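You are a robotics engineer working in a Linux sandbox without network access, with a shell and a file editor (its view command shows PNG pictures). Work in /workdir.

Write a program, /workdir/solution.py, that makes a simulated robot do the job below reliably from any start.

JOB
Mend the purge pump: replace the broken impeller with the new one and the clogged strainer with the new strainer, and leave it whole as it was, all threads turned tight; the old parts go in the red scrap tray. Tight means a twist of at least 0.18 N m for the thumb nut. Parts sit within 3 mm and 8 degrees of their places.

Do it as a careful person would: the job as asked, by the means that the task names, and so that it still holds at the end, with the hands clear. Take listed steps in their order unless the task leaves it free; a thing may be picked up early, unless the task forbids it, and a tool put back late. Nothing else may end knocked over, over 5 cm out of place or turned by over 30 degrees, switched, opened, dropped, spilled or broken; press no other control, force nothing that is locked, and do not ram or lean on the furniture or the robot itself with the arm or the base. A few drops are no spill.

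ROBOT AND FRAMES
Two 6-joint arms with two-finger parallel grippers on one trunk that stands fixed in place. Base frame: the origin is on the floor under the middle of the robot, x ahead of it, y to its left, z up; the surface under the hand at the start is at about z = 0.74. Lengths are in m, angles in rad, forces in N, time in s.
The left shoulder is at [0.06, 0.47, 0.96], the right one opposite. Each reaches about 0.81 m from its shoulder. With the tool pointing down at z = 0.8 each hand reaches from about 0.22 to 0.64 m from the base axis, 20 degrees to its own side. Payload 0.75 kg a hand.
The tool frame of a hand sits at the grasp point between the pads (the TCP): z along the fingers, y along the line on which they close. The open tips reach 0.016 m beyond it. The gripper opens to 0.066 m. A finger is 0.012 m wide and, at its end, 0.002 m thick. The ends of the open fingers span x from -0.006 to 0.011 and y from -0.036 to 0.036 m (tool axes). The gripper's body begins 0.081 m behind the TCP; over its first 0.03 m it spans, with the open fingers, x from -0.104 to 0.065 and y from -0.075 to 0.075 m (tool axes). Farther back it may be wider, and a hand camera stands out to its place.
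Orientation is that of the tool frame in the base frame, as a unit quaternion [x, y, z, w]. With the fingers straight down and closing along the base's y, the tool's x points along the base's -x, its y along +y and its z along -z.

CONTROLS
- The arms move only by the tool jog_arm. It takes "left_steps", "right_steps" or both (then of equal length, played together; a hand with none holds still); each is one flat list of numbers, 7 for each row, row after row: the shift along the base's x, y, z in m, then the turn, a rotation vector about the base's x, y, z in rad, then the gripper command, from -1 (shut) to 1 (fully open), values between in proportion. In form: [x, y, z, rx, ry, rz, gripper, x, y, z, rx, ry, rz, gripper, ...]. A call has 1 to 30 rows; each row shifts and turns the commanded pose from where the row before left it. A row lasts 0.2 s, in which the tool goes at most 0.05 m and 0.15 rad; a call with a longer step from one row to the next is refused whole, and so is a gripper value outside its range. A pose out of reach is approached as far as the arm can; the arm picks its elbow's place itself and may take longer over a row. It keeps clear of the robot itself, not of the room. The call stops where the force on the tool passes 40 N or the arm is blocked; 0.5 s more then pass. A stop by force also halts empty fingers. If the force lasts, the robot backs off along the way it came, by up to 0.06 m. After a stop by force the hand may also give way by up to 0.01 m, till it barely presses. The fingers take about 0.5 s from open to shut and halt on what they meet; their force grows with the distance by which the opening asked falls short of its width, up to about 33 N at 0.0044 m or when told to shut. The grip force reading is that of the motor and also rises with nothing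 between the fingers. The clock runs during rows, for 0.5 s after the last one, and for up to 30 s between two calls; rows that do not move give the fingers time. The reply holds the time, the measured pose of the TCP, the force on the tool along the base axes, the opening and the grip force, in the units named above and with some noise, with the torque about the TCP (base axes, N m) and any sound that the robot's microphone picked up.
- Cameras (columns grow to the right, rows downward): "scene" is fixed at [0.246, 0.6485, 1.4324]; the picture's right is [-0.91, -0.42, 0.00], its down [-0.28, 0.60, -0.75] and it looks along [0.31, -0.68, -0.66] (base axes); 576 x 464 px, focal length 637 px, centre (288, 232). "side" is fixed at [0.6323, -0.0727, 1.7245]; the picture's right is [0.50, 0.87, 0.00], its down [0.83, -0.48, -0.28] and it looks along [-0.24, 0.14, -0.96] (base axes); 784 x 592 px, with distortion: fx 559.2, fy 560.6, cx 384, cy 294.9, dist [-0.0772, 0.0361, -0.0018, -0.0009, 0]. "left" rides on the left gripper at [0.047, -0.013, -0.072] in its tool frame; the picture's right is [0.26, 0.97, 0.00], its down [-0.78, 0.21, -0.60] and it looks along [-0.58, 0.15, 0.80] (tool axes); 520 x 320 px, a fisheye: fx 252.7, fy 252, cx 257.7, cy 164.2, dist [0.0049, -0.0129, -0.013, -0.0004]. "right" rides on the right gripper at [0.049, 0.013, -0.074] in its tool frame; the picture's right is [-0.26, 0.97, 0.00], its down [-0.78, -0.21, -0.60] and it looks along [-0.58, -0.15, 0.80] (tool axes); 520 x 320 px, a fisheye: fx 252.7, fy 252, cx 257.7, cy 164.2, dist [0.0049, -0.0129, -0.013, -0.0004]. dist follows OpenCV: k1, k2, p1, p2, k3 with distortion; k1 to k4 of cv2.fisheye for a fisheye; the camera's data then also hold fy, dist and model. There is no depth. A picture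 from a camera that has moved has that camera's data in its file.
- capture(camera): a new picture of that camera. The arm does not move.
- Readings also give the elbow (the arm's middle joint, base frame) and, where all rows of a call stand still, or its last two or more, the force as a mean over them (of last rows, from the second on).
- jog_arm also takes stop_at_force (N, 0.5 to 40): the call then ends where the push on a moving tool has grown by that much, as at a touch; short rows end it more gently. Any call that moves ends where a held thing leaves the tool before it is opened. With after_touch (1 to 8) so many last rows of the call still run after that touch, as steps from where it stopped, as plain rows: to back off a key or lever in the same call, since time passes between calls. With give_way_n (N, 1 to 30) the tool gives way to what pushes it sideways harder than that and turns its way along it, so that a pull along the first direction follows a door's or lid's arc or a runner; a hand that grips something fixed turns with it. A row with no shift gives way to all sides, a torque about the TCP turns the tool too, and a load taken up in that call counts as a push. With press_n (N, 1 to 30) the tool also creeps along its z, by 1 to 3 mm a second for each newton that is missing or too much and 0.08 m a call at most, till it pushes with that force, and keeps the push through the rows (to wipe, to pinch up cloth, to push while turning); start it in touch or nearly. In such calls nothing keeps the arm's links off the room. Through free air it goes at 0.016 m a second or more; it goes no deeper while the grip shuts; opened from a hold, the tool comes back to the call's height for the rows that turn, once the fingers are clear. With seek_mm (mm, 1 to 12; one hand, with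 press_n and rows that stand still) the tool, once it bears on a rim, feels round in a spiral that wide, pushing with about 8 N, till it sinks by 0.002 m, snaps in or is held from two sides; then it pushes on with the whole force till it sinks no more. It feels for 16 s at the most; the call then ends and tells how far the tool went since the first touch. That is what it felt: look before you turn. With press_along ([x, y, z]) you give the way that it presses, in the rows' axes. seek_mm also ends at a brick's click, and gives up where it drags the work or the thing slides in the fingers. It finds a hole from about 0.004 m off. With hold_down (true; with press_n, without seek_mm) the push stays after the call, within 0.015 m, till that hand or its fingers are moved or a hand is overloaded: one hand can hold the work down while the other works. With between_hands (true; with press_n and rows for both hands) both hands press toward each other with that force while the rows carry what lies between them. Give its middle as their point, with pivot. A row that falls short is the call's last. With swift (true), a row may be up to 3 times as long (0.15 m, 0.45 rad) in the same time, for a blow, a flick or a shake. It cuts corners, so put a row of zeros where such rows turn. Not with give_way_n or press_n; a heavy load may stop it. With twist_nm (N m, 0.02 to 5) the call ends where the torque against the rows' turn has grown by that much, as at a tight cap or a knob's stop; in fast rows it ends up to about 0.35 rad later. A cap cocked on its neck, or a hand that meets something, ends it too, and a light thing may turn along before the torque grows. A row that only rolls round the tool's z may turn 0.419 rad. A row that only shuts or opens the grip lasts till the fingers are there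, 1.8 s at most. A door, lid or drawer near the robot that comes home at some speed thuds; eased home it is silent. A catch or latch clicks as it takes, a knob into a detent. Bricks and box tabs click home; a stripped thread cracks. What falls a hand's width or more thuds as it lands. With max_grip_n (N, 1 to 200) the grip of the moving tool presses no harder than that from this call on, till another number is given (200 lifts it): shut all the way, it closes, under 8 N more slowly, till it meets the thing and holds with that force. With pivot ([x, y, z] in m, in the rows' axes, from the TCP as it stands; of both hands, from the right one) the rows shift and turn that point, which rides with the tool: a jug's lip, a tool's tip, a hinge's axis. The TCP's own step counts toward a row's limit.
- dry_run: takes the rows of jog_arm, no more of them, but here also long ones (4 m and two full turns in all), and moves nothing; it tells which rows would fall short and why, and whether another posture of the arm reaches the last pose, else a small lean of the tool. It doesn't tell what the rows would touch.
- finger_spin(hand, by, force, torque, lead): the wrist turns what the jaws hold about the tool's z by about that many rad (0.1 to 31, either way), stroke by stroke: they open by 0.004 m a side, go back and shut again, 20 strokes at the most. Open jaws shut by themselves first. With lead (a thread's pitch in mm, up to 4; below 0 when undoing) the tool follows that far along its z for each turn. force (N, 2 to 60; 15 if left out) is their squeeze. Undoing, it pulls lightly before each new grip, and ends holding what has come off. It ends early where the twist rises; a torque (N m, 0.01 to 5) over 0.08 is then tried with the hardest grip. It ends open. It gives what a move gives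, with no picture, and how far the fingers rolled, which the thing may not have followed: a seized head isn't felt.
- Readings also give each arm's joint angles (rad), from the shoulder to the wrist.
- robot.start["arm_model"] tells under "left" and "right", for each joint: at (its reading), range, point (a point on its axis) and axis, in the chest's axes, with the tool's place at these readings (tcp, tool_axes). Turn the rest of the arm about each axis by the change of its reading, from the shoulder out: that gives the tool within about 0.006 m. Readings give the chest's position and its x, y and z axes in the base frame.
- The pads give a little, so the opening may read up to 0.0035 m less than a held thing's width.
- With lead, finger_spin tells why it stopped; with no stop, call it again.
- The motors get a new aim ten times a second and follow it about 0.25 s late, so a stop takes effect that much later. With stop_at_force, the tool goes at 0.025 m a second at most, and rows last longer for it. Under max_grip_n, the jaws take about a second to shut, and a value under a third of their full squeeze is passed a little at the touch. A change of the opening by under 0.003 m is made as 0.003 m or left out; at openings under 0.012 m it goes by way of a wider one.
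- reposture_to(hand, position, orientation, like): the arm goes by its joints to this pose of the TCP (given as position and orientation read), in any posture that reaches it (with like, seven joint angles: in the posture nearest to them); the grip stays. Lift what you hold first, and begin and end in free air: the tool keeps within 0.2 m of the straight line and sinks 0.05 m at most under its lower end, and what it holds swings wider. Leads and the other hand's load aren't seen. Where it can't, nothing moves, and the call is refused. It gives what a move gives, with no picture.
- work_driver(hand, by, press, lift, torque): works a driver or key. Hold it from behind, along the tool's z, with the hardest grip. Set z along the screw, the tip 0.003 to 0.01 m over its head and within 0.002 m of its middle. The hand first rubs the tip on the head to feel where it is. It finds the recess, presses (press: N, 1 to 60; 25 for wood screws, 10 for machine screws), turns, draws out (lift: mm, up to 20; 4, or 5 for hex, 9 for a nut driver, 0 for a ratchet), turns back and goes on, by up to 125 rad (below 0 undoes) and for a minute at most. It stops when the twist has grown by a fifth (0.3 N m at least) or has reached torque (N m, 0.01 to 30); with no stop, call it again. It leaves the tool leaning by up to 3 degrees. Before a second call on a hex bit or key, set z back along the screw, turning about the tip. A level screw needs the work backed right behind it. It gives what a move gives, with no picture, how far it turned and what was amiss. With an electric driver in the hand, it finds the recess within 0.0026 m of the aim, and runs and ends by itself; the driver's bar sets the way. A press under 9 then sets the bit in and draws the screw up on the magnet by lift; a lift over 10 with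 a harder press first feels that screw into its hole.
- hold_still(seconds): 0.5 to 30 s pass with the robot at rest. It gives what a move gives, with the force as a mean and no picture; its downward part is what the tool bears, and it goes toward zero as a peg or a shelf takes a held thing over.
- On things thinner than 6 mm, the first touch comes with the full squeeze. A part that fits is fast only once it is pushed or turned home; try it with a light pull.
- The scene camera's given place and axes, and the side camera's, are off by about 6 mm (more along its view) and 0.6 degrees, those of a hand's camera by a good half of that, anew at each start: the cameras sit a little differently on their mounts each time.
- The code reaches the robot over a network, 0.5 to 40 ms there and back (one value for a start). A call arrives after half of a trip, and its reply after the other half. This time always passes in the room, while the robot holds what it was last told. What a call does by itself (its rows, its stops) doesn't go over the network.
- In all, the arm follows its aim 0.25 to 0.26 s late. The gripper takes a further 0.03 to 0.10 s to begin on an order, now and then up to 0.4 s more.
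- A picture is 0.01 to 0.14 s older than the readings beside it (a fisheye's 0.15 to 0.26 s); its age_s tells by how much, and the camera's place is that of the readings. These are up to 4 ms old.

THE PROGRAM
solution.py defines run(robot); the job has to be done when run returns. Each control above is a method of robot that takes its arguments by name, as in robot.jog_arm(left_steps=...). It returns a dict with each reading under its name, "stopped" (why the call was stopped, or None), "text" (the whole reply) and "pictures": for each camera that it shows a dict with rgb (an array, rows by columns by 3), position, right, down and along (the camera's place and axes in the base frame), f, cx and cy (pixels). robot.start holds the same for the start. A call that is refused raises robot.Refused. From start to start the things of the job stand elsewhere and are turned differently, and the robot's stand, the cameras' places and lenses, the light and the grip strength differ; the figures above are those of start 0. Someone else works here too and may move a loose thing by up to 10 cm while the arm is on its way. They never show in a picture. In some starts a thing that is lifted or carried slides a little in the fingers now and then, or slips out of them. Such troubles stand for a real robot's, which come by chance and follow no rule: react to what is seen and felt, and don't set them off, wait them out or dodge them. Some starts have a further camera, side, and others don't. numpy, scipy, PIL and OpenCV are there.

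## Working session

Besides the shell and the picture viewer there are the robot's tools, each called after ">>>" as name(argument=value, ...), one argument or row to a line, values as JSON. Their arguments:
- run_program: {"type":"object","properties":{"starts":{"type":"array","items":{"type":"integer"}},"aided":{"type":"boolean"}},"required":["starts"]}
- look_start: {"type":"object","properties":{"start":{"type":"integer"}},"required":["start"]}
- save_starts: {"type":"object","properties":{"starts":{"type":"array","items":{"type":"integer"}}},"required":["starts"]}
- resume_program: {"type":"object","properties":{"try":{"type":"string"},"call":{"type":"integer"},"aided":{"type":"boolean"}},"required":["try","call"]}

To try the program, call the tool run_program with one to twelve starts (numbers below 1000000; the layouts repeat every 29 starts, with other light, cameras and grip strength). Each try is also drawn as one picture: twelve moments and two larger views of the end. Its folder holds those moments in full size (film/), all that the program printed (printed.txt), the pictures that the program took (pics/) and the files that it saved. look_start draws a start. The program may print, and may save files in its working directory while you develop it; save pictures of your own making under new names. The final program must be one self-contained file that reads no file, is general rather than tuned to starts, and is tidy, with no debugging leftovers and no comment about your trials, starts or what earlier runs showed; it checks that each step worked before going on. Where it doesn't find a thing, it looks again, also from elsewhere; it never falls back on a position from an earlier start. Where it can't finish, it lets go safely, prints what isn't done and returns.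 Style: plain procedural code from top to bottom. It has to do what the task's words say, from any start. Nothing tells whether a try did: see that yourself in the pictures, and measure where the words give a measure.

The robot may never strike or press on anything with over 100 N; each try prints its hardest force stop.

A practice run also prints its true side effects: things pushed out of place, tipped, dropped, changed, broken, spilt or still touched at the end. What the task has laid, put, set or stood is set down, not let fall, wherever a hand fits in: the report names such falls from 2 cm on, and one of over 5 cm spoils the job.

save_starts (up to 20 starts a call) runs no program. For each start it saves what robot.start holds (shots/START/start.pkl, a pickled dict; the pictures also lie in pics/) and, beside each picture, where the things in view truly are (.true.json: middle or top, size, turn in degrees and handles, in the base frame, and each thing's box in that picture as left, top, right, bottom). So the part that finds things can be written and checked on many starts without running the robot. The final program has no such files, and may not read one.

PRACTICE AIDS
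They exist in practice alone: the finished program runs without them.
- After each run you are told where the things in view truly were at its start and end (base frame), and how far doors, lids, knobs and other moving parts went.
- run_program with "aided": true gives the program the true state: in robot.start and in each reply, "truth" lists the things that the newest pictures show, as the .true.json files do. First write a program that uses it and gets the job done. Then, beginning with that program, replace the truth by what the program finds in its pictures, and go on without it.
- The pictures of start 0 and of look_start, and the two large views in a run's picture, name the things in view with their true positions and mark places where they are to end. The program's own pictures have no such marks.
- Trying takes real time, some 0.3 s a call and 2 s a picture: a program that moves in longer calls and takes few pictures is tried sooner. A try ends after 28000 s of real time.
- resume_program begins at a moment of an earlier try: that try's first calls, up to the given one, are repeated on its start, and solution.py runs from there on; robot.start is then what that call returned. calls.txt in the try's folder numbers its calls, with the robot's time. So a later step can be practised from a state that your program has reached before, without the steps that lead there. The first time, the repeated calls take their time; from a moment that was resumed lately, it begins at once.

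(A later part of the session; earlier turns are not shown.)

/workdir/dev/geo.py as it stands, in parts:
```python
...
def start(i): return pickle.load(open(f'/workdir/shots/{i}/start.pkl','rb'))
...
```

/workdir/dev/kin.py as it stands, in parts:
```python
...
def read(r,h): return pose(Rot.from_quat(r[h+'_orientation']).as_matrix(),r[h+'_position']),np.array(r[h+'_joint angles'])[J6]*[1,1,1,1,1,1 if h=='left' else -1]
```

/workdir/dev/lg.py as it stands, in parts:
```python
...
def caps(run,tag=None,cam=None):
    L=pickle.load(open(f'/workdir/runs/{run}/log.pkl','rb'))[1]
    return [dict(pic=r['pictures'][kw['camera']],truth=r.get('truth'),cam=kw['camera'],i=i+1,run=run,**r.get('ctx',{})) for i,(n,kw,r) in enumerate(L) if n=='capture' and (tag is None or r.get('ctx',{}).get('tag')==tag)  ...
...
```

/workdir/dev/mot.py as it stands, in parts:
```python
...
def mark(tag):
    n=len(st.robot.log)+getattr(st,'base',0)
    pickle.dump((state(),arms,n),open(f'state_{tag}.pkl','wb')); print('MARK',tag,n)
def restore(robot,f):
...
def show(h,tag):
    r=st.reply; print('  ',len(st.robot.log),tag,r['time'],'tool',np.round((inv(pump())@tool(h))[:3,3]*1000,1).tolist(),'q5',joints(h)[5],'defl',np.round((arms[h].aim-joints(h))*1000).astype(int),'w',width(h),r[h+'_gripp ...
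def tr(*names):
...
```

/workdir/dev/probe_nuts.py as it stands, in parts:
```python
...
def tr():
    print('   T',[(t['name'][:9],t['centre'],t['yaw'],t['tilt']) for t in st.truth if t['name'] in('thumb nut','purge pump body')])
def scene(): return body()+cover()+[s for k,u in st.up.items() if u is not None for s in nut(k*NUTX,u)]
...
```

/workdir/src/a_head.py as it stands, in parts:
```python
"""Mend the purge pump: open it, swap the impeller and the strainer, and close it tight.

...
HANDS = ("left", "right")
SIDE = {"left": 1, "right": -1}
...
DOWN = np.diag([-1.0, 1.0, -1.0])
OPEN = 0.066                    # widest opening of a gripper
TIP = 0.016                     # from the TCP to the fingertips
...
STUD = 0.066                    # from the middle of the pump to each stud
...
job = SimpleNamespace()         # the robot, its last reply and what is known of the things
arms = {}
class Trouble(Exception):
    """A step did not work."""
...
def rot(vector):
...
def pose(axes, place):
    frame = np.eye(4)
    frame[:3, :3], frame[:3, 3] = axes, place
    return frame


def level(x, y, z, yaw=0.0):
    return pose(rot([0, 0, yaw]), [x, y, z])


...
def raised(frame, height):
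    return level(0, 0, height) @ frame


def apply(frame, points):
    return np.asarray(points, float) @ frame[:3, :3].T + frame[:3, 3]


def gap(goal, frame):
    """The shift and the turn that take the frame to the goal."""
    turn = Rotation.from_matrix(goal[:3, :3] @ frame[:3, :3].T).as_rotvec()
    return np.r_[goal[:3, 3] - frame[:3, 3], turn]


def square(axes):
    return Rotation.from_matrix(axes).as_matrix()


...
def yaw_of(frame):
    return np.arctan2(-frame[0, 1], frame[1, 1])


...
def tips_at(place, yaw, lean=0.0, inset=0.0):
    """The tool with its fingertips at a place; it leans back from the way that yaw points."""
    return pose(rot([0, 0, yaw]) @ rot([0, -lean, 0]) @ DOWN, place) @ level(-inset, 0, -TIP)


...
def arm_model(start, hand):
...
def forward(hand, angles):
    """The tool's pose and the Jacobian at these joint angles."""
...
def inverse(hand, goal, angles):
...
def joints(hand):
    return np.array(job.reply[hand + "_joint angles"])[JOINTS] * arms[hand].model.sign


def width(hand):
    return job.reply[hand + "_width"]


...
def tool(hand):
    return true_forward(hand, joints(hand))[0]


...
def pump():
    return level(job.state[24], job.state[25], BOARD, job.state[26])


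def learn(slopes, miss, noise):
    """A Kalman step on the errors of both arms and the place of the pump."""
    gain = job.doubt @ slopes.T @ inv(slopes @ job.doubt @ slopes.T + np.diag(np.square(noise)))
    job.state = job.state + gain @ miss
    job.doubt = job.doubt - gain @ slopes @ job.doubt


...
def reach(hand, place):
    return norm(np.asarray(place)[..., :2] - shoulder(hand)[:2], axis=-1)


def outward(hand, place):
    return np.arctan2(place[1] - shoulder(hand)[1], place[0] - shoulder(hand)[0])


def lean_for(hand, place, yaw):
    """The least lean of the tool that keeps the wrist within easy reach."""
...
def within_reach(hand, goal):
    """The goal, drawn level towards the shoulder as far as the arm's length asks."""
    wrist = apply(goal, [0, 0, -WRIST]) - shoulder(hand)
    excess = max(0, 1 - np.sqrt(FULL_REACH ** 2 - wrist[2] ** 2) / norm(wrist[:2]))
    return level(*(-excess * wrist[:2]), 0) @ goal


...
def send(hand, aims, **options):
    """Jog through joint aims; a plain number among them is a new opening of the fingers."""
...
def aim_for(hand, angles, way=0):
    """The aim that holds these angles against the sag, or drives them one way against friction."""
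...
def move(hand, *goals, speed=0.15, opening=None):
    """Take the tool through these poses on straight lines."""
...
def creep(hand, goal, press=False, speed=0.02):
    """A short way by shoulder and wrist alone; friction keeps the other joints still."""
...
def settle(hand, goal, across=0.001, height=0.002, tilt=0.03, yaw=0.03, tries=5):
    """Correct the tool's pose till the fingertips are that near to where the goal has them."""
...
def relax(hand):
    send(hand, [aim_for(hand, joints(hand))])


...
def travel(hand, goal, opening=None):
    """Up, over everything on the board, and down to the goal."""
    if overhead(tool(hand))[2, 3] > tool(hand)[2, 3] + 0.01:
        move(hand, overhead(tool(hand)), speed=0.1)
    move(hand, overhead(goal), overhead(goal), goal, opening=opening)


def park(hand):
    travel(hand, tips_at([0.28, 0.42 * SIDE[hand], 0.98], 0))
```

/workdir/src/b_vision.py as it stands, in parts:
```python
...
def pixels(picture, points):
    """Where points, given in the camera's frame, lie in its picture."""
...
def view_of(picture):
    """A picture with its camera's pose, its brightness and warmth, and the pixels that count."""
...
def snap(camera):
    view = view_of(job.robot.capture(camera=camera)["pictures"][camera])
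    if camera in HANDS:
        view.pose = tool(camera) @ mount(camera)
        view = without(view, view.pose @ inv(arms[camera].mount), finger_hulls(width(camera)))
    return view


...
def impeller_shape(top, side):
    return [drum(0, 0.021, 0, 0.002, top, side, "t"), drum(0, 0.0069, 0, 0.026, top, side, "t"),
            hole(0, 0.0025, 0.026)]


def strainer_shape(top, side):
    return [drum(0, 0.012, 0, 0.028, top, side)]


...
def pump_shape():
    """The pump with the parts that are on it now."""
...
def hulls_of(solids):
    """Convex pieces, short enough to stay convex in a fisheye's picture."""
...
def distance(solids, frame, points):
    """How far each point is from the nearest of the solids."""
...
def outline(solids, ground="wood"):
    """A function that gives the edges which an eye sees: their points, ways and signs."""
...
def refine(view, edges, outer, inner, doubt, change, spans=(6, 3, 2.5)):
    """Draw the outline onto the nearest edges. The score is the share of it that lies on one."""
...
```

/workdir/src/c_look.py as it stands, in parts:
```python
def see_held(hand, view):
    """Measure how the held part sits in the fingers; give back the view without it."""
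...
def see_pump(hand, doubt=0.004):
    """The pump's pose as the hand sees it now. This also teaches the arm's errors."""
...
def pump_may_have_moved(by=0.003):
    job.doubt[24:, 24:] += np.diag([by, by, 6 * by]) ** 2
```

```bash
cd /workdir/src; cat > e_skills.py <<'E'
# ---------------------------------------------------------------- choosing grasps and places

def room_at(points, skip):
    """How far each point is from the nearest thing on the board, but for one."""
    room = distance(pump_shape(), pump(), points)
    for thing in job.parts + [job.tray]:
        if thing.where == "board" and thing is not skip:
            room = np.minimum(room, distance(thing.shape, thing.pose, points))
    return room


def hand_points(opening):
    """Points on the fingers and under the gripper's body, in the tool's frame."""
    points = [(x, y, -0.075) for x in np.linspace(-0.104, 0.065, 9) for y in np.linspace(-0.075, 0.075, 9)]
    for back in np.linspace(0, 0.06, 7):
        points += [(x, side * (opening / 2 + 0.002 + 0.43 * back), TIP - back)
                   for x in (0.008 + 0.25 * back, -0.002 - 0.35 * back) for side in (-1, 1)]
    return np.array(points)


def room_for_hand(part, frame):
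    return room_at(apply(frame, hand_points(part.opening)), part).min()


def seat_of(part, pump_pose, height=None):
    return pump_pose @ level(part.seat[0], 0, part.seat[2] + part.rise if height is None else height)


def yaw_on_pump(hand, part):
    """The yaw at which the fingers have room beside the part in its seat."""
    if part is job.cover:
        return yaw_of(pump()) + np.pi / 2
    if part in job.nuts.values():
        return yaw_of(pump()) + np.pi / 2 - SIDE[hand] * (np.pi - STROKE) / 2
    return outward(hand, seat_of(part, pump())[:2, 3])


def grasp(part, frame, yaw, lean):
    return tips_at(apply(frame, [0, 0, part.grip]), yaw, lean, part.inset)


def carrying(hand, frame, yaw):
    """The tool's pose that puts the held part at a frame. A round part may take any yaw."""
    arm = arms[hand]
    if arm.held is not job.cover:
        frame = level(*frame[:3, 3], yaw - yaw_of(inv(arm.hold)))
    return frame @ inv(arm.hold)


def free_spot(hand, part):
    """A pose on the bare board for the held part, with room for the hand, and the hand's yaw."""
    x, y = np.meshgrid(*[np.arange(-half, half, 0.01) for half in job.board.half])
    places = apply(job.board.pose, np.c_[x.ravel(), y.ravel(), np.zeros(x.size)])
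    places = places[np.abs(reach(hand, places) - 0.42) < 0.11]
    rim = np.vstack(hulls_of(part.shape[:1]))[::2] * [1, 1, 0]
    best = -np.inf
    for yaw in -SIDE[hand] * np.arange(-0.5, 1.8, 0.26):
        frame = carrying(hand, level(0, 0, 0, yaw - np.pi / 2), yaw)
        foot = places[:, None] + apply(frame @ arms[hand].hold, rim)
        fingers = places[:, None] + apply(frame, hand_points(part.opening))
        inside = (job.board.half - np.abs(apply(inv(job.board.pose), foot)[..., :2])).min((1, 2))
        room = np.min([inside + part.overhang, room_at(foot, part).min(1),
                       room_at(fingers, part).min(1) + 0.01], 0)
        merit = np.minimum(room, 0.05) - 0.05 * np.abs(reach(hand, places) - 0.44)
        merit -= 0.002 * abs(yaw + 0.6 * SIDE[hand])
        if merit.max() > best:
            best, spot = merit.max(), (level(*places[merit.argmax()], yaw - np.pi / 2), yaw)
    if best < 0.002:
        raise Trouble(f"there is no room on the board for the {part.name}")
    return spot


# ---------------------------------------------------------------- taking and placing

def close_in(hand, part, find, yaw, lean):
    """Bring the open fingers down round a part, looking on the way; give back its pose."""
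    above = max(solid.high for solid in part.shape) - part.grip + 0.01
    move(hand, raised(grasp(part, find(0.006), yaw, lean), above + 0.003), opening=part.opening)
    goal = grasp(part, find(0.003), yaw, lean)
    settle(hand, raised(goal, above), across=0.0013, height=0.004)
    creep(hand, goal)
    found = find(0.002)
    settle(hand, grasp(part, found, yaw, lean), height=0.0015)
    return found


def take_hold(hand, part, found):
    arm = arms[hand]
    send(hand, [0.0])
    if abs(width(hand) - part.width) > 0.003:
        raise Trouble(f"the fingers did not close on the {part.name}")
    arm.hold = inv(tool(hand)) @ found
    arm.hold[1, 3] -= apply(arm.hold, [0, 0, part.grip])[1]
    arm.held, part.where = part, "hand"


def let_go(hand, where, frame):
    arm = arms[hand]
    relax(hand)
    send(hand, [arm.held.opening])
    arm.held.where, arm.held.pose, arm.held = where, frame, None


def reach_on_pump(hand, part):
    """Bring the fingers round a part that sits on the pump; give back its pose."""
    yaw, place = yaw_on_pump(hand, part), seat_of(part, pump())
    lean = 0 if part in job.nuts.values() else lean_for(hand, place[:3, 3], yaw)
    travel(hand, raised(grasp(part, place, yaw, lean), 0.05), opening=OPEN)
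    pump_may_have_moved()
    return close_in(hand, part, lambda doubt: seat_of(part, see_pump(hand, doubt)), yaw, lean)


def draw_out(hand, part):
    creep(hand, raised(tool(hand), part.entry - part.seat[2] - part.rise + 0.006), speed=0.012)
    see_held(hand, snap(hand))


def take_from_board(hand, part):
    """Take a part with the lean that it needs on the pump, from a side where there is room."""
    seat = seat_of(part, pump())[:3, 3]
    least = 0 if part in job.nuts.values() else lean_for(hand, seat, yaw_on_pump(hand, part))
    place, choices = part.pose[:3, 3], []
    for turn in np.linspace(-1.4, 1.4, 15):
        yaw = yaw_of(part.pose) + np.pi / 2 if part is job.cover else outward(hand, place) + turn
        lean = max(least, lean_for(hand, place, yaw))
        frame = grasp(part, part.pose, yaw, lean)
        short = norm(gap(within_reach(hand, frame), frame))
        choices.append((min(room_for_hand(part, frame), 0.015) - 0.004 * abs(turn) - 10 * short, yaw, lean))
    yaw, lean = max(choices)[1:]

    def find(doubt):
        found, score = locate(snap(hand), part.shape, part.pose, [doubt, doubt, 0.0012, 0.005, 0.005, 8 * doubt])
        if score < 0.4:
            raise Trouble(f"the {part.name} does not show where it was")
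        part.pose = level(*found[:3, 3], yaw_of(found))
        return part.pose

    travel(hand, raised(grasp(part, part.pose, yaw, lean), 0.05), opening=part.opening)
    take_hold(hand, part, close_in(hand, part, find, yaw, lean))
    creep(hand, raised(tool(hand), 0.012))
    see_held(hand, snap(hand))


def set_down(hand, frame, yaw, where):
    travel(hand, raised(carrying(hand, frame, yaw), 0.04))
    see_held(hand, snap(hand))
    goal = carrying(hand, frame, yaw)
    move(hand, raised(goal, 0.008), speed=0.06)
    creep(hand, raised(goal, -0.003), press=True)
    let_go(hand, where, frame)
    move(hand, raised(tool(hand), 0.03), speed=0.06)


def fit_in(hand, part):
    """Lower the held part into its seat; where it lands on the rim, lift it and aim anew."""
    yaw, rest = yaw_on_pump(hand, part), part.seat[2] + part.rise

    def over(height):
        return carrying(hand, seat_of(part, found @ aside, height), yaw)

    def foot():
        return (inv(found) @ tool(hand) @ arms[hand].hold)[2, 3]

    found, aside = pump(), level(0, 0.04 * (part is job.cover), 0)
    travel(hand, over(0.115))
    pump_may_have_moved()
    found, aside = see_pump(hand, 0.006), np.eye(4)
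    move(hand, over(0.115), over(part.entry + 0.008), speed=0.08)
    for attempt in range(14):
        spiral = 0.0004 * np.sqrt(max(0, attempt - 2))
        aside = level(spiral * np.cos(2.4 * attempt), spiral * np.sin(2.4 * attempt), 0)
        found = see_pump(hand, 0.002)
        settle(hand, over(part.entry + 0.005), across=0.0006, yaw=0.006 if part is job.cover else 0.1)
        note('hover', hand, found)
        for _ in range(8):
            before = foot()
            creep(hand, over(max(min(before, part.entry) - 0.006, rest - 0.004)), press=True)
            note('press', hand, found)
            if before - foot() < 0.0015:
                break
        found = see_pump(hand, 0.002)
        note('seen', hand, found)
        if foot() < rest + 0.003:
            return found
        creep(hand, over(part.entry + 0.006))
    raise Trouble(f"the {part.name} does not go into its seat")


# ---------------------------------------------------------------- the steps of the job

def begin(robot):
    job.robot, job.reply = robot, robot.start
    arm_doubt = [0.015, 0.012, 0.015, 0.04, 0.04, 0.025] + [0.0004, 0.0004, 0.0006] + [0.003] * 3
    job.state, job.doubt = np.zeros(27), np.diag(2 * arm_doubt + [0.03, 0.03, 0.2]) ** 2
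    for index, hand in enumerate(HANDS):
        side = SIDE[hand]
        axes = [[0.2566 * side, -0.7758, -0.5764], [0.9665, 0.2058 * side, 0.1532 * side], [0, -0.5964, 0.8027]]
        arms[hand] = SimpleNamespace(model=arm_model(robot.start, hand), opening=OPEN, held=None,
                                     mount=pose(square(axes), [0.0485, -0.0128 * side, -0.0745]))
        # At the start the tool hangs a little under the pose that it is told to hold.
        told = pose(DOWN @ rot([0.0033 * side, -0.0014, 0.0032 * side]), robot.start[hand + "_position"])
        arms[hand].aim = inverse(hand, raised(told, 0.0074), joints(hand))
        # The joints' errors mostly cancel at the fingertips.
        slopes = np.zeros((3, 27))
        slopes[:, 12 * index:12 * index + 6] = forward(hand, np.array([0.9, 0.7, 1.1, 0, 1.35, 0]))[1][:3]
        learn(slopes, np.zeros(3), [0.004] * 3)
    list_parts()


def list_parts():
    """Heights: the fingertips grip that far over a part's foot; at entry its foot meets the pump."""
    def part(name, shape, where, kind, **more):
        return SimpleNamespace(**{"name": name, "shape": shape, "where": where, "pose": None, "rise": 0.0,
                                  "inset": 0.0035, "overhang": 0.0, **kind, **more})

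    impeller = dict(width=0.013, opening=0.027, grip=0.017, seat=(-0.0215, 0, 0.054), entry=0.071)
    strainer = dict(width=0.023, opening=0.035, grip=0.019, seat=(0.029, 0, 0.054), entry=0.066)
    cover = dict(width=0.034, opening=0.046, grip=0.013, seat=(0.029, 0, 0.066), entry=0.0885)
    nut = dict(width=0.0247, opening=0.034, grip=0.009, entry=0.0885, inset=0.0)
    job.cover = part("cover", COVER, "pump", cover, overhang=0.02)
    job.nuts = {hand: part(hand + " nut", NUT, "pump", nut, seat=(-SIDE[hand] * STUD, 0, 0.074)) for hand in HANDS}
    job.old = [part("broken impeller", impeller_shape("brown", "grime"), "pump", impeller),
               part("clogged strainer", strainer_shape("brown", "grime"), "pump", strainer)]
    job.new = [part("new impeller", impeller_shape("white", "ivory"), "board", impeller),
               part("new strainer", strainer_shape("white", "ivory"), "board", strainer)]
    job.parts = [job.cover, *job.nuts.values(), *job.old, *job.new]
    job.tray = SimpleNamespace(name="scrap tray", shape=TRAY, where="board", pose=None)


E
sed -i 's/^THREAD = .*/&\nSTROKE = 1.8                    # how far the fingers can turn a nut beside the domes/' a_head.py
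cat > /workdir/dev/wrap.py <<'E'
"""development wrapper: logging, marks, resume"""
import sys,glob,types,pickle,time,traceback,os
import numpy as np, cv2
def source(): return ''.join(open(f).read() for f in sorted(glob.glob('/workdir/src/[a-z]_*.py'))).rstrip()+'\n'
def load(path=None):
    P=types.ModuleType('P')
    if path: open(path,'w').write(source())
    exec(compile(source(),os.path.abspath(path or 'P.py'),'exec'),P.__dict__); return P
mm=lambda v:' '.join('%.1f'%(x*1000) for x in np.ravel(v))
D=types.SimpleNamespace(n=0,k=0,truth=None,log=[],fits=[],pics=[])
class Recorder:
    def __init__(s,robot): s.robot=robot; s.start=robot.start; s.Refused=robot.Refused
    def __getattr__(s,name):
        def f(**kw):
            r=getattr(s.robot,name)(**kw); D.n+=1
            if name=='capture':
                D.truth=r.get('truth'); p=r['pictures'][kw['camera']]; p['n']=D.n; p['truth']=D.truth; p['cam']=kw['camera']
            else:
                D.log.append((D.n,name,kw,r)); odd=[l for l in r['text'].split('\n') if any(w in l for w in('reach','sound','heard','stopped'))]
                if odd or r['stopped']: print('  !',D.n,r['stopped'],odd)
            return r
        return f
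def draw(P,view,solids,T,f=2,ground='wood'):
    im=(255*(view.picture['rgb']/255.)**.75).astype(np.uint8); im=cv2.resize(im,None,fx=f,fy=f,interpolation=cv2.INTER_CUBIC)
    fit=P.refine(view,P.outline(solids,ground),P.inv(view.pose)@T,np.eye(4),np.full(6,1e-9),np.zeros(6),(2.5,))
    if fit.score:
        for u,w in zip(P.pixels(view.picture,P.apply(P.inv(view.pose)@T,fit.points)),fit.weight): cv2.circle(im,tuple(int(round(v*16)) for v in (u+.5)*f-.5),16 if f>1.5 else 8,(0,255,0) if w>.35 else (255,0,0),-1,cv2.LINE_AA,4)
    return im
def true(name,near=None):
    c=[t for t in D.truth or [] if name in t['name'] and 'tilt' in t]
    if near is not None: c.sort(key=lambda t:np.linalg.norm(np.array(t['centre'])-near))
    return c[0] if c else None
def tname(p): return 'thumb nut' if 'nut' in p.name else p.name
def tstr(t): return '%s y%d t%d'%(' '.join('%d'%round(x*1000) for x in t['centre']),t['yaw'],t['tilt']) if t else ''
def hook(P):
    loc=P.locate
    def locate(view,solids,guess,doubt,pivot=None,ground='wood'):
        T,s=loc(view,solids,guess,doubt,pivot,ground); who=sys._getframe(1).f_code.co_name
        D.fits.append(dict(n=D.n,who=who,picture=view.picture,pose=view.pose,clear=np.packbits(view.clear),solids=solids,guess=guess,doubt=doubt,pivot=pivot,ground=ground,T=T,score=s))
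        e=P.gap(T,guess); print('   fit',D.n,who,'%.2f'%s,'d',mm(e[:3]),'|',' '.join('%d'%round(x*1000) for x in e[3:]),'at',mm(T[:3,3])); return T,s
    P.locate=locate
    def note(tag,hand,found=None,*more):
        r=P.job.reply; a=P.arms[hand]; s=''
        if a.held and found is not None:
            R=P.inv(found)@P.tool(hand)@a.hold; s='foot %s tilt %s yaw %d'%(mm(R[:3,3]-a.held.seat),mm(R[:2,2]),P.yaw_of(R)*1000 if a.held is P.job.cover else 0)
        elif found is not None: s='tip '+mm(P.apply(P.inv(found)@P.tool(hand),[0,0,.016]))
        print(' ',D.n,tag,s,'defl',*np.round((a.aim-P.aim_for(hand,P.joints(hand)))*1000).astype(int),'w',mm(P.width(hand)),'Fz',r[hand+'_wrist_force'][2],'M',r[hand+'_ft_torque'][2],*more)
    P.note=note
def mark(P,tag):
    pickle.dump(({k:v for k,v in vars(P.job).items() if k!='robot'},P.arms,D.n),open(f'state_{tag}.pkl','wb'))
    print('MARK',tag,D.n,'t',P.job.reply['time'],'|',*['%s %s;'%(t['name'].replace('purge pump ','')[:9],tstr(t)) for t in D.truth or [] if 'tilt' in t and 'shirt' not in t['name']])
def restore(P,robot,f):
    s,a,D.n=pickle.load(open(f,'rb')); vars(P.job).update(s); P.arms.update(a); P.job.robot=robot
def probe(robot,main):
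    robot=Recorder(robot); t=time.time(); out=sys.stdout; sys.stdout=open('out.txt','w',1); P=load('P.py'); hook(P)
    try: main(P,robot)
    except Exception: print(traceback.format_exc()[-900:])
    finally: pickle.dump((D.log,D.fits),open('log.pkl','wb')); print('real %d cpu %d'%(time.time()-t,time.process_time())); sys.stdout=out
def from_truth(P,T=None):
    D.truth=T or D.truth; j=P.job
    for p in j.new+[j.tray]:
        t=true(p.name)
        if t and p.where=='board': p.pose=P.level(*t['centre'][:2],P.BOARD,np.radians(t['yaw']))
    t=true('board'); j.board=types.SimpleNamespace(pose=P.level(*t['centre'][:2],P.BOARD,np.radians(t['yaw'])),half=np.array([.317,.17]))
def fits(run): return pickle.load(open(f'/workdir/runs/{run}/log.pkl','rb'))[1]
def view(P,f):
    v=P.view_of(f['picture']); v.pose=f['pose']; v.clear=np.unpackbits(f['clear'])[:v.clear.size].reshape(v.clear.shape); return v
E
cat > /workdir/solution.py <<'E'
import sys; sys.path.insert(0,'/workdir/dev')
from wrap import *
def run(robot): probe(robot,main)
def main(P,robot):
    import mot
    s,a,D.n=pickle.load(open('/workdir/runs/009_start0/state_seen.pkl','rb')); start=pickle.load(open('/workdir/shots/0/start.pkl','rb'))
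    P.begin(types.SimpleNamespace(start=start)); j=P.job; j.robot=robot; j.reply=s['reply']; j.state=s['x']; j.doubt=s['P']; from_truth(P,s['first'])
    for h in P.HANDS:
        A=P.arms[h]; A.mount=a[h].mount; A.opening=a[h].grip; T=P.forward(h,a[h].aim)[0]; S=P.SIDE[h]
        A.aim=P.inverse(h,P.pose(T[:3,:3]@P.rot([.0033*S,-.0014,.0032*S]),T[:3,3]+[0,0,.0009]),a[h].aim)
        j.nuts[h].where='board'; j.nuts[h].pose=P.level(*s['spots'][-S],P.BOARD); j.nuts[h].rise=P.THREAD
    h='left'; j.cover.where='hand'; P.arms[h].held=j.cover; P.arms[h].hold=P.inv(P.tool(h))@P.level(.305,.278,.9245,np.radians(-72))@P.level(.029,0,0)
    j.cover.width=.026; P.set_down(h,P.level(.55,.03,P.BOARD,-2.2),0,'board') if 0 else None; j.cover.width=.034
    P.move(h,P.tips_at([.28,.42,.98],P.yaw_of(P.tool(h))))
    h='right'
    for k,p in zip((1,-1),j.old):
        P.take_hold(h,p,P.reach_on_pump(h,p)); P.draw_out(h,p); F=j.tray.pose@P.level(.025*k,0,.004); P.set_down(h,F,P.outward(h,F[:3,3]),'tray'); mark(P,p.name[:5])
    p=j.new[1]; P.take_from_board(h,p); mark(P,'taken')
    for i in range(4):
        W=P.fit_in(h,p); P.let_go(h,'pump',None); P.move(h,P.raised(P.tool(h),.03)); P.see_pump(h); mark(P,'in')
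        if i<3: P.take_hold(h,p,P.reach_on_pump(h,p)); P.draw_out(h,p)
    P.park(h)
    h='left'; j.cover.width=.026; P.set_down(h,P.level(.36,.19,P.BOARD,-1.6),0,'board'); j.cover.width=.034
    p=j.new[0]; P.take_from_board(h,p); mark(P,'taken')
    for i in range(4):
        W=P.fit_in(h,p); P.let_go(h,'pump',None); P.move(h,P.raised(P.tool(h),.03)); P.see_pump(h); mark(P,'in')
        if i<3: P.take_hold(h,p,P.reach_on_pump(h,p)); P.draw_out(h,p)
E
cd /workdir; python -c "
import sys; sys.path.insert(0,'dev')
from wrap import *
P=load(); P.begin(types.SimpleNamespace(start=pickle.load(open('shots/0/start.pkl','rb')))); print(P.arms['left'].aim)"
```

```text
[8.96338784e-01 2.29558271e-01 1.23860610e+00 1.52338534e-03
 1.67068894e+00 8.92522250e-01]
```

>>> resume_program(
  try="009_start0",
  call=253,
  aided=true,
)

```text
start 0: the program ran to its end; ended at 694 s after 289 calls; force stops 0; side effects: none; picture: runs/013_start0/film.png
truly, at the start (base frame, m): purge pump body middle [0.377, 0.006, 0.793], turned -70.0 degrees; new impeller middle [0.442, 0.201, 0.762], turned -112.0 degrees; new strainer middle [0.416, -0.16, 0.763], turned -87.0 degrees; pump cover middle [0.377, 0.006, 0.826], turned -70.0 degrees; thumb nut middle [0.355, 0.068, 0.832], turned -70.0 degrees; thumb nut middle [0.399, -0.056, 0.832], turned -70.0 degrees; red scrap tray top [0.557, -0.109, 0.753], turned 28.0 degrees; purge pump parts board middle [0.43, -0.02, 0.744], turned -90.0 degrees; red scrap tray middle [0.557, -0.109, 0.761], turned 28.0 degrees; folded teal t-shirt middle [0.373, -0.458, 0.771], turned -89.0 degrees; folded teal t-shirt middle [0.367, -0.452, 0.75], turned -91.0 degrees; red long-sleeved top middle [0.5, 0.398, 0.768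], its own corners (two of the hem, then the upper outer ends) [[0.513, 0.314, 0.744], [0.469, 0.323, 0.741], [0.427, 0.402, 0.755], [0.498, 0.458, 0.755]], the middle of its top edge [0.419, 0.419, 0.753], 15% lying open
truly, at the end (base frame, m): purge pump body middle [0.362, 0.007, 0.793], turned -71.0 degrees; new impeller middle [0.355, 0.028, 0.816], turned -127.0 degrees; new strainer middle [0.371, -0.021, 0.817], turned -67.0 degrees; pump cover middle [0.362, 0.22, 0.76], turned -92.0 degrees; thumb nut middle [0.288, 0.265, 0.758], turned 108.0 degrees; thumb nut middle [0.316, -0.307, 0.758], turned -20.0 degrees; broken impeller middle [0.583, -0.098, 0.766], turned -91.0 degrees; clogged strainer middle [0.536, -0.126, 0.767], turned -88.0 degrees; red scrap tray top [0.56, -0.106, 0.753], turned 28.0 degrees; purge pump parts board middle [0.429, -0.019, 0.744], turned -90.0 degrees; folded teal t-shirt middle [0.373, -0.458, 0.771], turned -89.0 degrees; folded teal t-shirt middle [0.367, -0.452, 0.75], turned -91.0 degrees; red scrap tray middle [0.56, -0.106, 0.761], turned 28.0 degrees; yellow t-shirt middle [0.594, -0.445, 0.769], its own corners (two of the hem, then the upper outer ends) [[0.642, -0.465, 0.742], [0.576, -0.459, 0.741], [0.508, -0.465, 0.741], [0.659, -0.407, 0.741]], the middle of its top edge [0.539, -0.43, 0.762], 20% lying open; red long-sleeved top middle [0.5, 0.398, 0.768], its own corners (two of the hem, then the upper outer ends) [[0.513, 0.314, 0.744], [0.469, 0.323, 0.741], [0.427, 0.402, 0.755], [0.498, 0.458, 0.755]], the middle of its top edge [0.419, 0.419, 0.753], 15% lying open; purge pump leaflet middle [0.804, -0.003, 0.873], turned -99.0 degrees
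```

```bash
cd /workdir; cut -c1-250 runs/012*/out.txt | head -150
```

```text
cut: 'runs/012*/out.txt': No such file or directory
```

```bash
cd /workdir; ls runs | tail -3; grep -v "fit\|MARK" runs/013*/out.txt | cut -c1-130; grep MARK runs/013*/out.txt | cut -c1-22 | tr '\n' ' '; grep "fit" runs/013*/out.txt | awk '{a[$3]=a[$3]" "$4} END{for(k in a) print k,a[k]}'; grep see_held runs/013*/out.txt | head -12
```

```text
010_start8
011_start0
013_start0
  323 hover foot -0.8 0.9 18.8 tilt -7.7 -2.6 yaw 0 defl 0 0 0 4 3 0 w 22.4 Fz -1.8 M 0.04
  324 press foot 0.8 0.8 7.8 tilt -18.9 4.0 yaw 0 defl 0 19 0 4 -2 -6 w 22.4 Fz 2.5 M 0.0
  325 press foot 0.2 1.2 5.5 tilt -15.1 0.6 yaw 0 defl 0 27 -8 5 6 -7 w 22.4 Fz 3.0 M -0.03
  326 press foot 1.0 0.2 1.1 tilt -20.0 6.9 yaw 0 defl 0 19 0 5 -5 -1 w 22.4 Fz 1.9 M 0.0
  327 press foot 0.7 0.6 -1.1 tilt -19.4 6.2 yaw 0 defl 0 21 0 5 -4 0 w 22.4 Fz 4.9 M -0.03
  328 press foot 0.7 0.6 -1.1 tilt -19.4 6.2 yaw 0 defl 0 21 0 5 -4 0 w 22.4 Fz 4.4 M -0.01
  329 seen foot 0.7 0.9 -0.4 tilt -19.7 -1.3 yaw 0 defl 0 21 0 5 -4 0 w 22.4 Fz 4.4 M -0.01
  355 hover foot -0.5 0.3 17.9 tilt 0.4 -8.9 yaw 0 defl 0 0 0 3 0 -5 w 22.4 Fz -0.3 M -0.02
  356 press foot 1.4 -0.6 6.4 tilt -12.4 1.6 yaw 0 defl 0 16 0 0 -8 -7 w 22.4 Fz 1.5 M -0.02
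  357 press foot -0.3 1.5 3.3 tilt -6.2 -6.3 yaw 0 defl 0 22 -1 4 2 -3 w 22.4 Fz 2.8 M -0.01
  358 press foot 1.0 0.3 -0.3 tilt -13.1 1.1 yaw 0 defl 0 20 1 5 -4 0 w 22.4 Fz 3.0 M -0.01
  359 press foot 0.6 0.7 0.1 tilt -13.7 1.8 yaw 0 defl 0 20 7 5 -12 0 w 22.4 Fz 5.2 M 0.02
  360 seen foot 0.1 0.8 -0.9 tilt -10.5 2.7 yaw 0 defl 0 20 7 5 -12 0 w 22.4 Fz 5.2 M 0.02
  385 hover foot 1.1 -0.3 18.6 tilt -10.3 -0.6 yaw 0 defl 0 0 0 6 -5 0 w 22.4 Fz -1.0 M 0.04
  386 press foot 0.5 1.1 7.0 tilt -11.1 -2.5 yaw 0 defl 0 21 -6 6 6 0 w 22.4 Fz 1.9 M 0.03
  387 press foot 0.2 1.6 2.9 tilt -11.1 -2.4 yaw 0 defl 0 20 -1 6 3 0 w 22.4 Fz 1.3 M -0.04
  388 press foot -0.4 2.3 -1.5 tilt -10.4 -3.2 yaw 0 defl 0 19 0 6 6 0 w 22.4 Fz 4.0 M 0.02
  389 press foot 0.3 1.4 -1.1 tilt -14.7 2.3 yaw 0 defl 0 18 5 6 0 0 w 22.4 Fz 5.1 M 0.02
  390 seen foot 0.6 0.8 -1.1 tilt -14.6 1.9 yaw 0 defl 0 18 5 6 0 0 w 22.4 Fz 5.1 M 0.02
  415 hover foot -0.0 0.1 15.7 tilt -2.3 -0.3 yaw 0 defl 0 0 0 5 0 -3 w 22.4 Fz -1.2 M -0.01
  416 press foot -0.2 1.4 7.5 tilt -5.2 -1.1 yaw 0 defl 0 19 0 3 2 -5 w 22.4 Fz 2.5 M -0.02
  417 press foot -0.6 1.9 3.7 tilt -5.2 -1.1 yaw 0 defl 0 20 0 5 4 0 w 22.4 Fz 1.6 M -0.04
  418 press foot 0.8 0.1 -1.0 tilt -11.9 7.6 yaw 0 defl 0 20 -3 5 3 0 w 22.4 Fz 1.0 M 0.01
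  419 press foot 0.6 0.3 -1.6 tilt -11.9 7.6 yaw 0 defl 0 19 2 5 -6 0 w 22.4 Fz 3.4 M 0.01
  420 seen foot -0.2 0.3 -1.7 tilt 7.0 -4.0 yaw 0 defl 0 19 2 5 -6 0 w 22.4 Fz 3.4 M 0.01
  450 hover foot -0.6 -0.1 22.4 tilt 4.6 1.1 yaw 0 defl 0 2 -2 0 0 0 w 12.3 Fz 0.4 M -0.04
  451 press foot 0.2 0.1 13.2 tilt 6.5 1.7 yaw 0 defl 0 21 -2 0 -1 0 w 12.3 Fz 5.5 M -0.03
  452 press foot -0.1 0.1 8.0 tilt 8.5 2.2 yaw 0 defl 0 20 -5 0 3 0 w 12.3 Fz 3.6 M 0.0
  453 press foot -0.6 -0.1 2.3 tilt 10.4 2.7 yaw 0 defl 0 20 -7 0 3 0 w 12.3 Fz 4.3 M -0.05
  454 press foot -0.2 0.0 1.4 tilt 7.5 1.9 yaw 0 defl 0 26 -3 0 -5 3 w 12.3 Fz 13.4 M -0.09
  455 seen foot 1.0 0.6 1.2 tilt 15.2 -3.1 yaw 0 defl 0 26 -3 0 -5 3 w 12.3 Fz 13.4 M -0.09
  477 hover foot -0.6 -0.2 22.0 tilt 6.7 0.0 yaw 0 defl 0 0 0 0 -3 0 w 12.3 Fz -0.1 M 0.0
  478 press foot -1.0 -0.1 10.7 tilt 16.6 1.7 yaw 0 defl 0 15 0 1 -5 0 w 12.3 Fz 1.8 M -0.04
  479 press foot -0.8 -0.0 5.3 tilt 19.5 2.5 yaw 0 defl 0 17 0 3 -5 0 w 12.3 Fz 2.7 M -0.01
  480 press foot -0.7 -0.8 1.8 tilt 22.2 4.2 yaw 0 defl -1 20 1 0 -9 0 w 12.3 Fz 5.5 M -0.03
  481 press foot -1.0 0.3 0.8 tilt 26.3 0.3 yaw 0 defl 0 22 4 0 -15 0 w 12.3 Fz 8.9 M -0.03
  482 seen foot 0.6 0.4 -0.1 tilt 11.2 -5.5 yaw 0 defl 0 22 4 0 -15 0 w 12.3 Fz 8.9 M -0.03
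  505 hover foot -0.2 0.6 23.3 tilt -2.6 -10.7 yaw 0 defl 0 3 0 2 -2 2 w 12.3 Fz -1.3 M -0.01
  506 press foot -0.4 -1.0 9.1 tilt 6.6 -6.2 yaw 0 defl -2 15 -5 2 2 0 w 12.3 Fz -1.2 M -0.03
  507 press foot 0.3 -0.3 3.3 tilt 9.2 -12.3 yaw 0 defl -2 15 2 0 -4 -2 w 12.3 Fz 2.4 M -0.01
  508 press foot -0.3 -0.2 0.6 tilt 13.0 -15.2 yaw 0 defl -1 23 -2 -1 -6 -3 w 12.0 Fz 6.3 M 0.01
  509 press foot 0.1 0.2 0.6 tilt 11.3 -16.7 yaw 0 defl 0 24 0 -3 -8 0 w 12.0 Fz 9.2 M -0.01
  510 seen foot 0.8 1.1 -0.4 tilt -9.7 -24.6 yaw 0 defl 0 24 0 -3 -8 0 w 12.0 Fz 9.2 M -0.01
  532 hover foot -0.3 0.5 22.1 tilt 1.9 -10.2 yaw 0 defl 0 0 -2 3 0 1 w 12.0 Fz -0.4 M 0.01
  533 press foot -0.0 -0.5 13.8 tilt 4.8 -9.4 yaw 0 defl -2 23 -5 4 -1 0 w 12.0 Fz 3.2 M -0.04
  534 press foot -0.4 0.0 7.9 tilt 10.4 -10.8 yaw 0 defl 0 16 0 -2 -4 -3 w 12.0 Fz 2.3 M 0.0
  535 press foot 0.0 -0.5 2.5 tilt 11.8 -12.4 yaw 0 defl -2 18 -2 2 -1 0 w 12.0 Fz 2.0 M 0.02
  536 press foot -0.1 -0.1 0.9 tilt 13.2 -14.0 yaw 0 defl 0 24 0 -4 -8 -2 w 12.0 Fz 8.0 M -0.01
  537 press foot -0.2 0.1 0.9 tilt 13.5 -14.9 yaw 0 defl 0 25 0 -3 -9 0 w 12.0 Fz 9.9 M 0.02
  538 seen foot 0.5 0.7 0.1 tilt -1.1 -17.5 yaw 0 defl 0 25 0 -3 -9 0 w 12.0 Fz 9.9 M 0.02
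real 878 cpu 19
MARK broke 277 t 400.4 MARK clogg 301 t 431.2 MARK taken 313 t 444.1 MARK in 333 t 466.2 |  MARK in 364 t 499.2 |  MARK in 394 t 530.5 |  MARK in 424 t 561.9 |  MARK taken 444 t 589.7 MARK in 459 t 606.6 |  MARK in 486 t 635.0 |  MARK in 514 t 664.6 |  MARK in 542 t 694.3 |  find  0.72 0.63 0.66 0.76 0.68 0.60
see_held  0.62 0.66 0.63 0.69 0.55 0.65 0.54 0.37 0.55 0.65 0.54 0.37 0.58 0.65 0.64 0.41 0.62 0.63 0.66 0.43 0.49 0.66 0.64 0.71 0.59 0.71 0.70 0.70 0.47 0.67 0.61 0.66 0.48 0.74 0.69 0.72 0.50
see_pump  0.67 0.63 0.60 0.66 0.62 0.56 0.70 0.68 0.70 0.60 0.60 0.59 0.53 0.67 0.70 0.71 0.58 0.66 0.59 0.57 0.71 0.71 0.70 0.59 0.60 0.58 0.51 0.66 0.71 0.72 0.56 0.83 0.77 0.74 0.64 0.65 0.67 0.59 0.81 0.79 0.79 0.62 0.65 0.67 0.63 0.80 0.82 0.81 0.68 0.62 0.65 0.57 0.80 0.82 0.80 0.69
   fit 269 see_held 0.62 d -0.2 -0.1 -0.0 | -10 12 -1 at 354.3 28.7 825.4
   fit 272 see_held 0.66 d 0.5 0.1 0.2 | 3 -15 3 at 563.9 -111.7 797.1
   fit 293 see_held 0.63 d -0.5 -1.0 -1.4 | -11 9 2 at 371.1 -19.8 817.7
   fit 296 see_held 0.69 d 0.7 0.2 0.1 | 6 -17 3 at 531.6 -127.0 792.3
   fit 313 see_held 0.55 d 0.3 0.1 1.3 | 4 -4 3 at 417.2 -159.5 762.3
   fit 316 see_held 0.65 d -0.1 0.0 -0.4 | 1 9 1 at 370.4 -21.2 865.3
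   fit 318 see_held 0.54 d -0.0 -0.6 0.5 | -5 -3 3 at 372.5 -19.2 825.9
   fit 329 see_held 0.37 d 0.1 -0.2 0.7 | 1 -8 1 at 372.1 -20.2 802.5
   fit 345 see_held 0.55 d 0.3 0.8 -0.6 | 13 -4 -2 at 373.3 -20.8 819.5
   fit 348 see_held 0.65 d 0.1 0.2 -0.6 | 0 2 1 at 371.1 -21.1 865.8
   fit 350 see_held 0.54 d -0.1 -0.3 0.5 | -4 -1 1 at 370.5 -20.5 824.6
   fit 360 see_held 0.37 d 0.2 0.4 -0.2 | 4 0 1 at 372.2 -20.0 802.7
```

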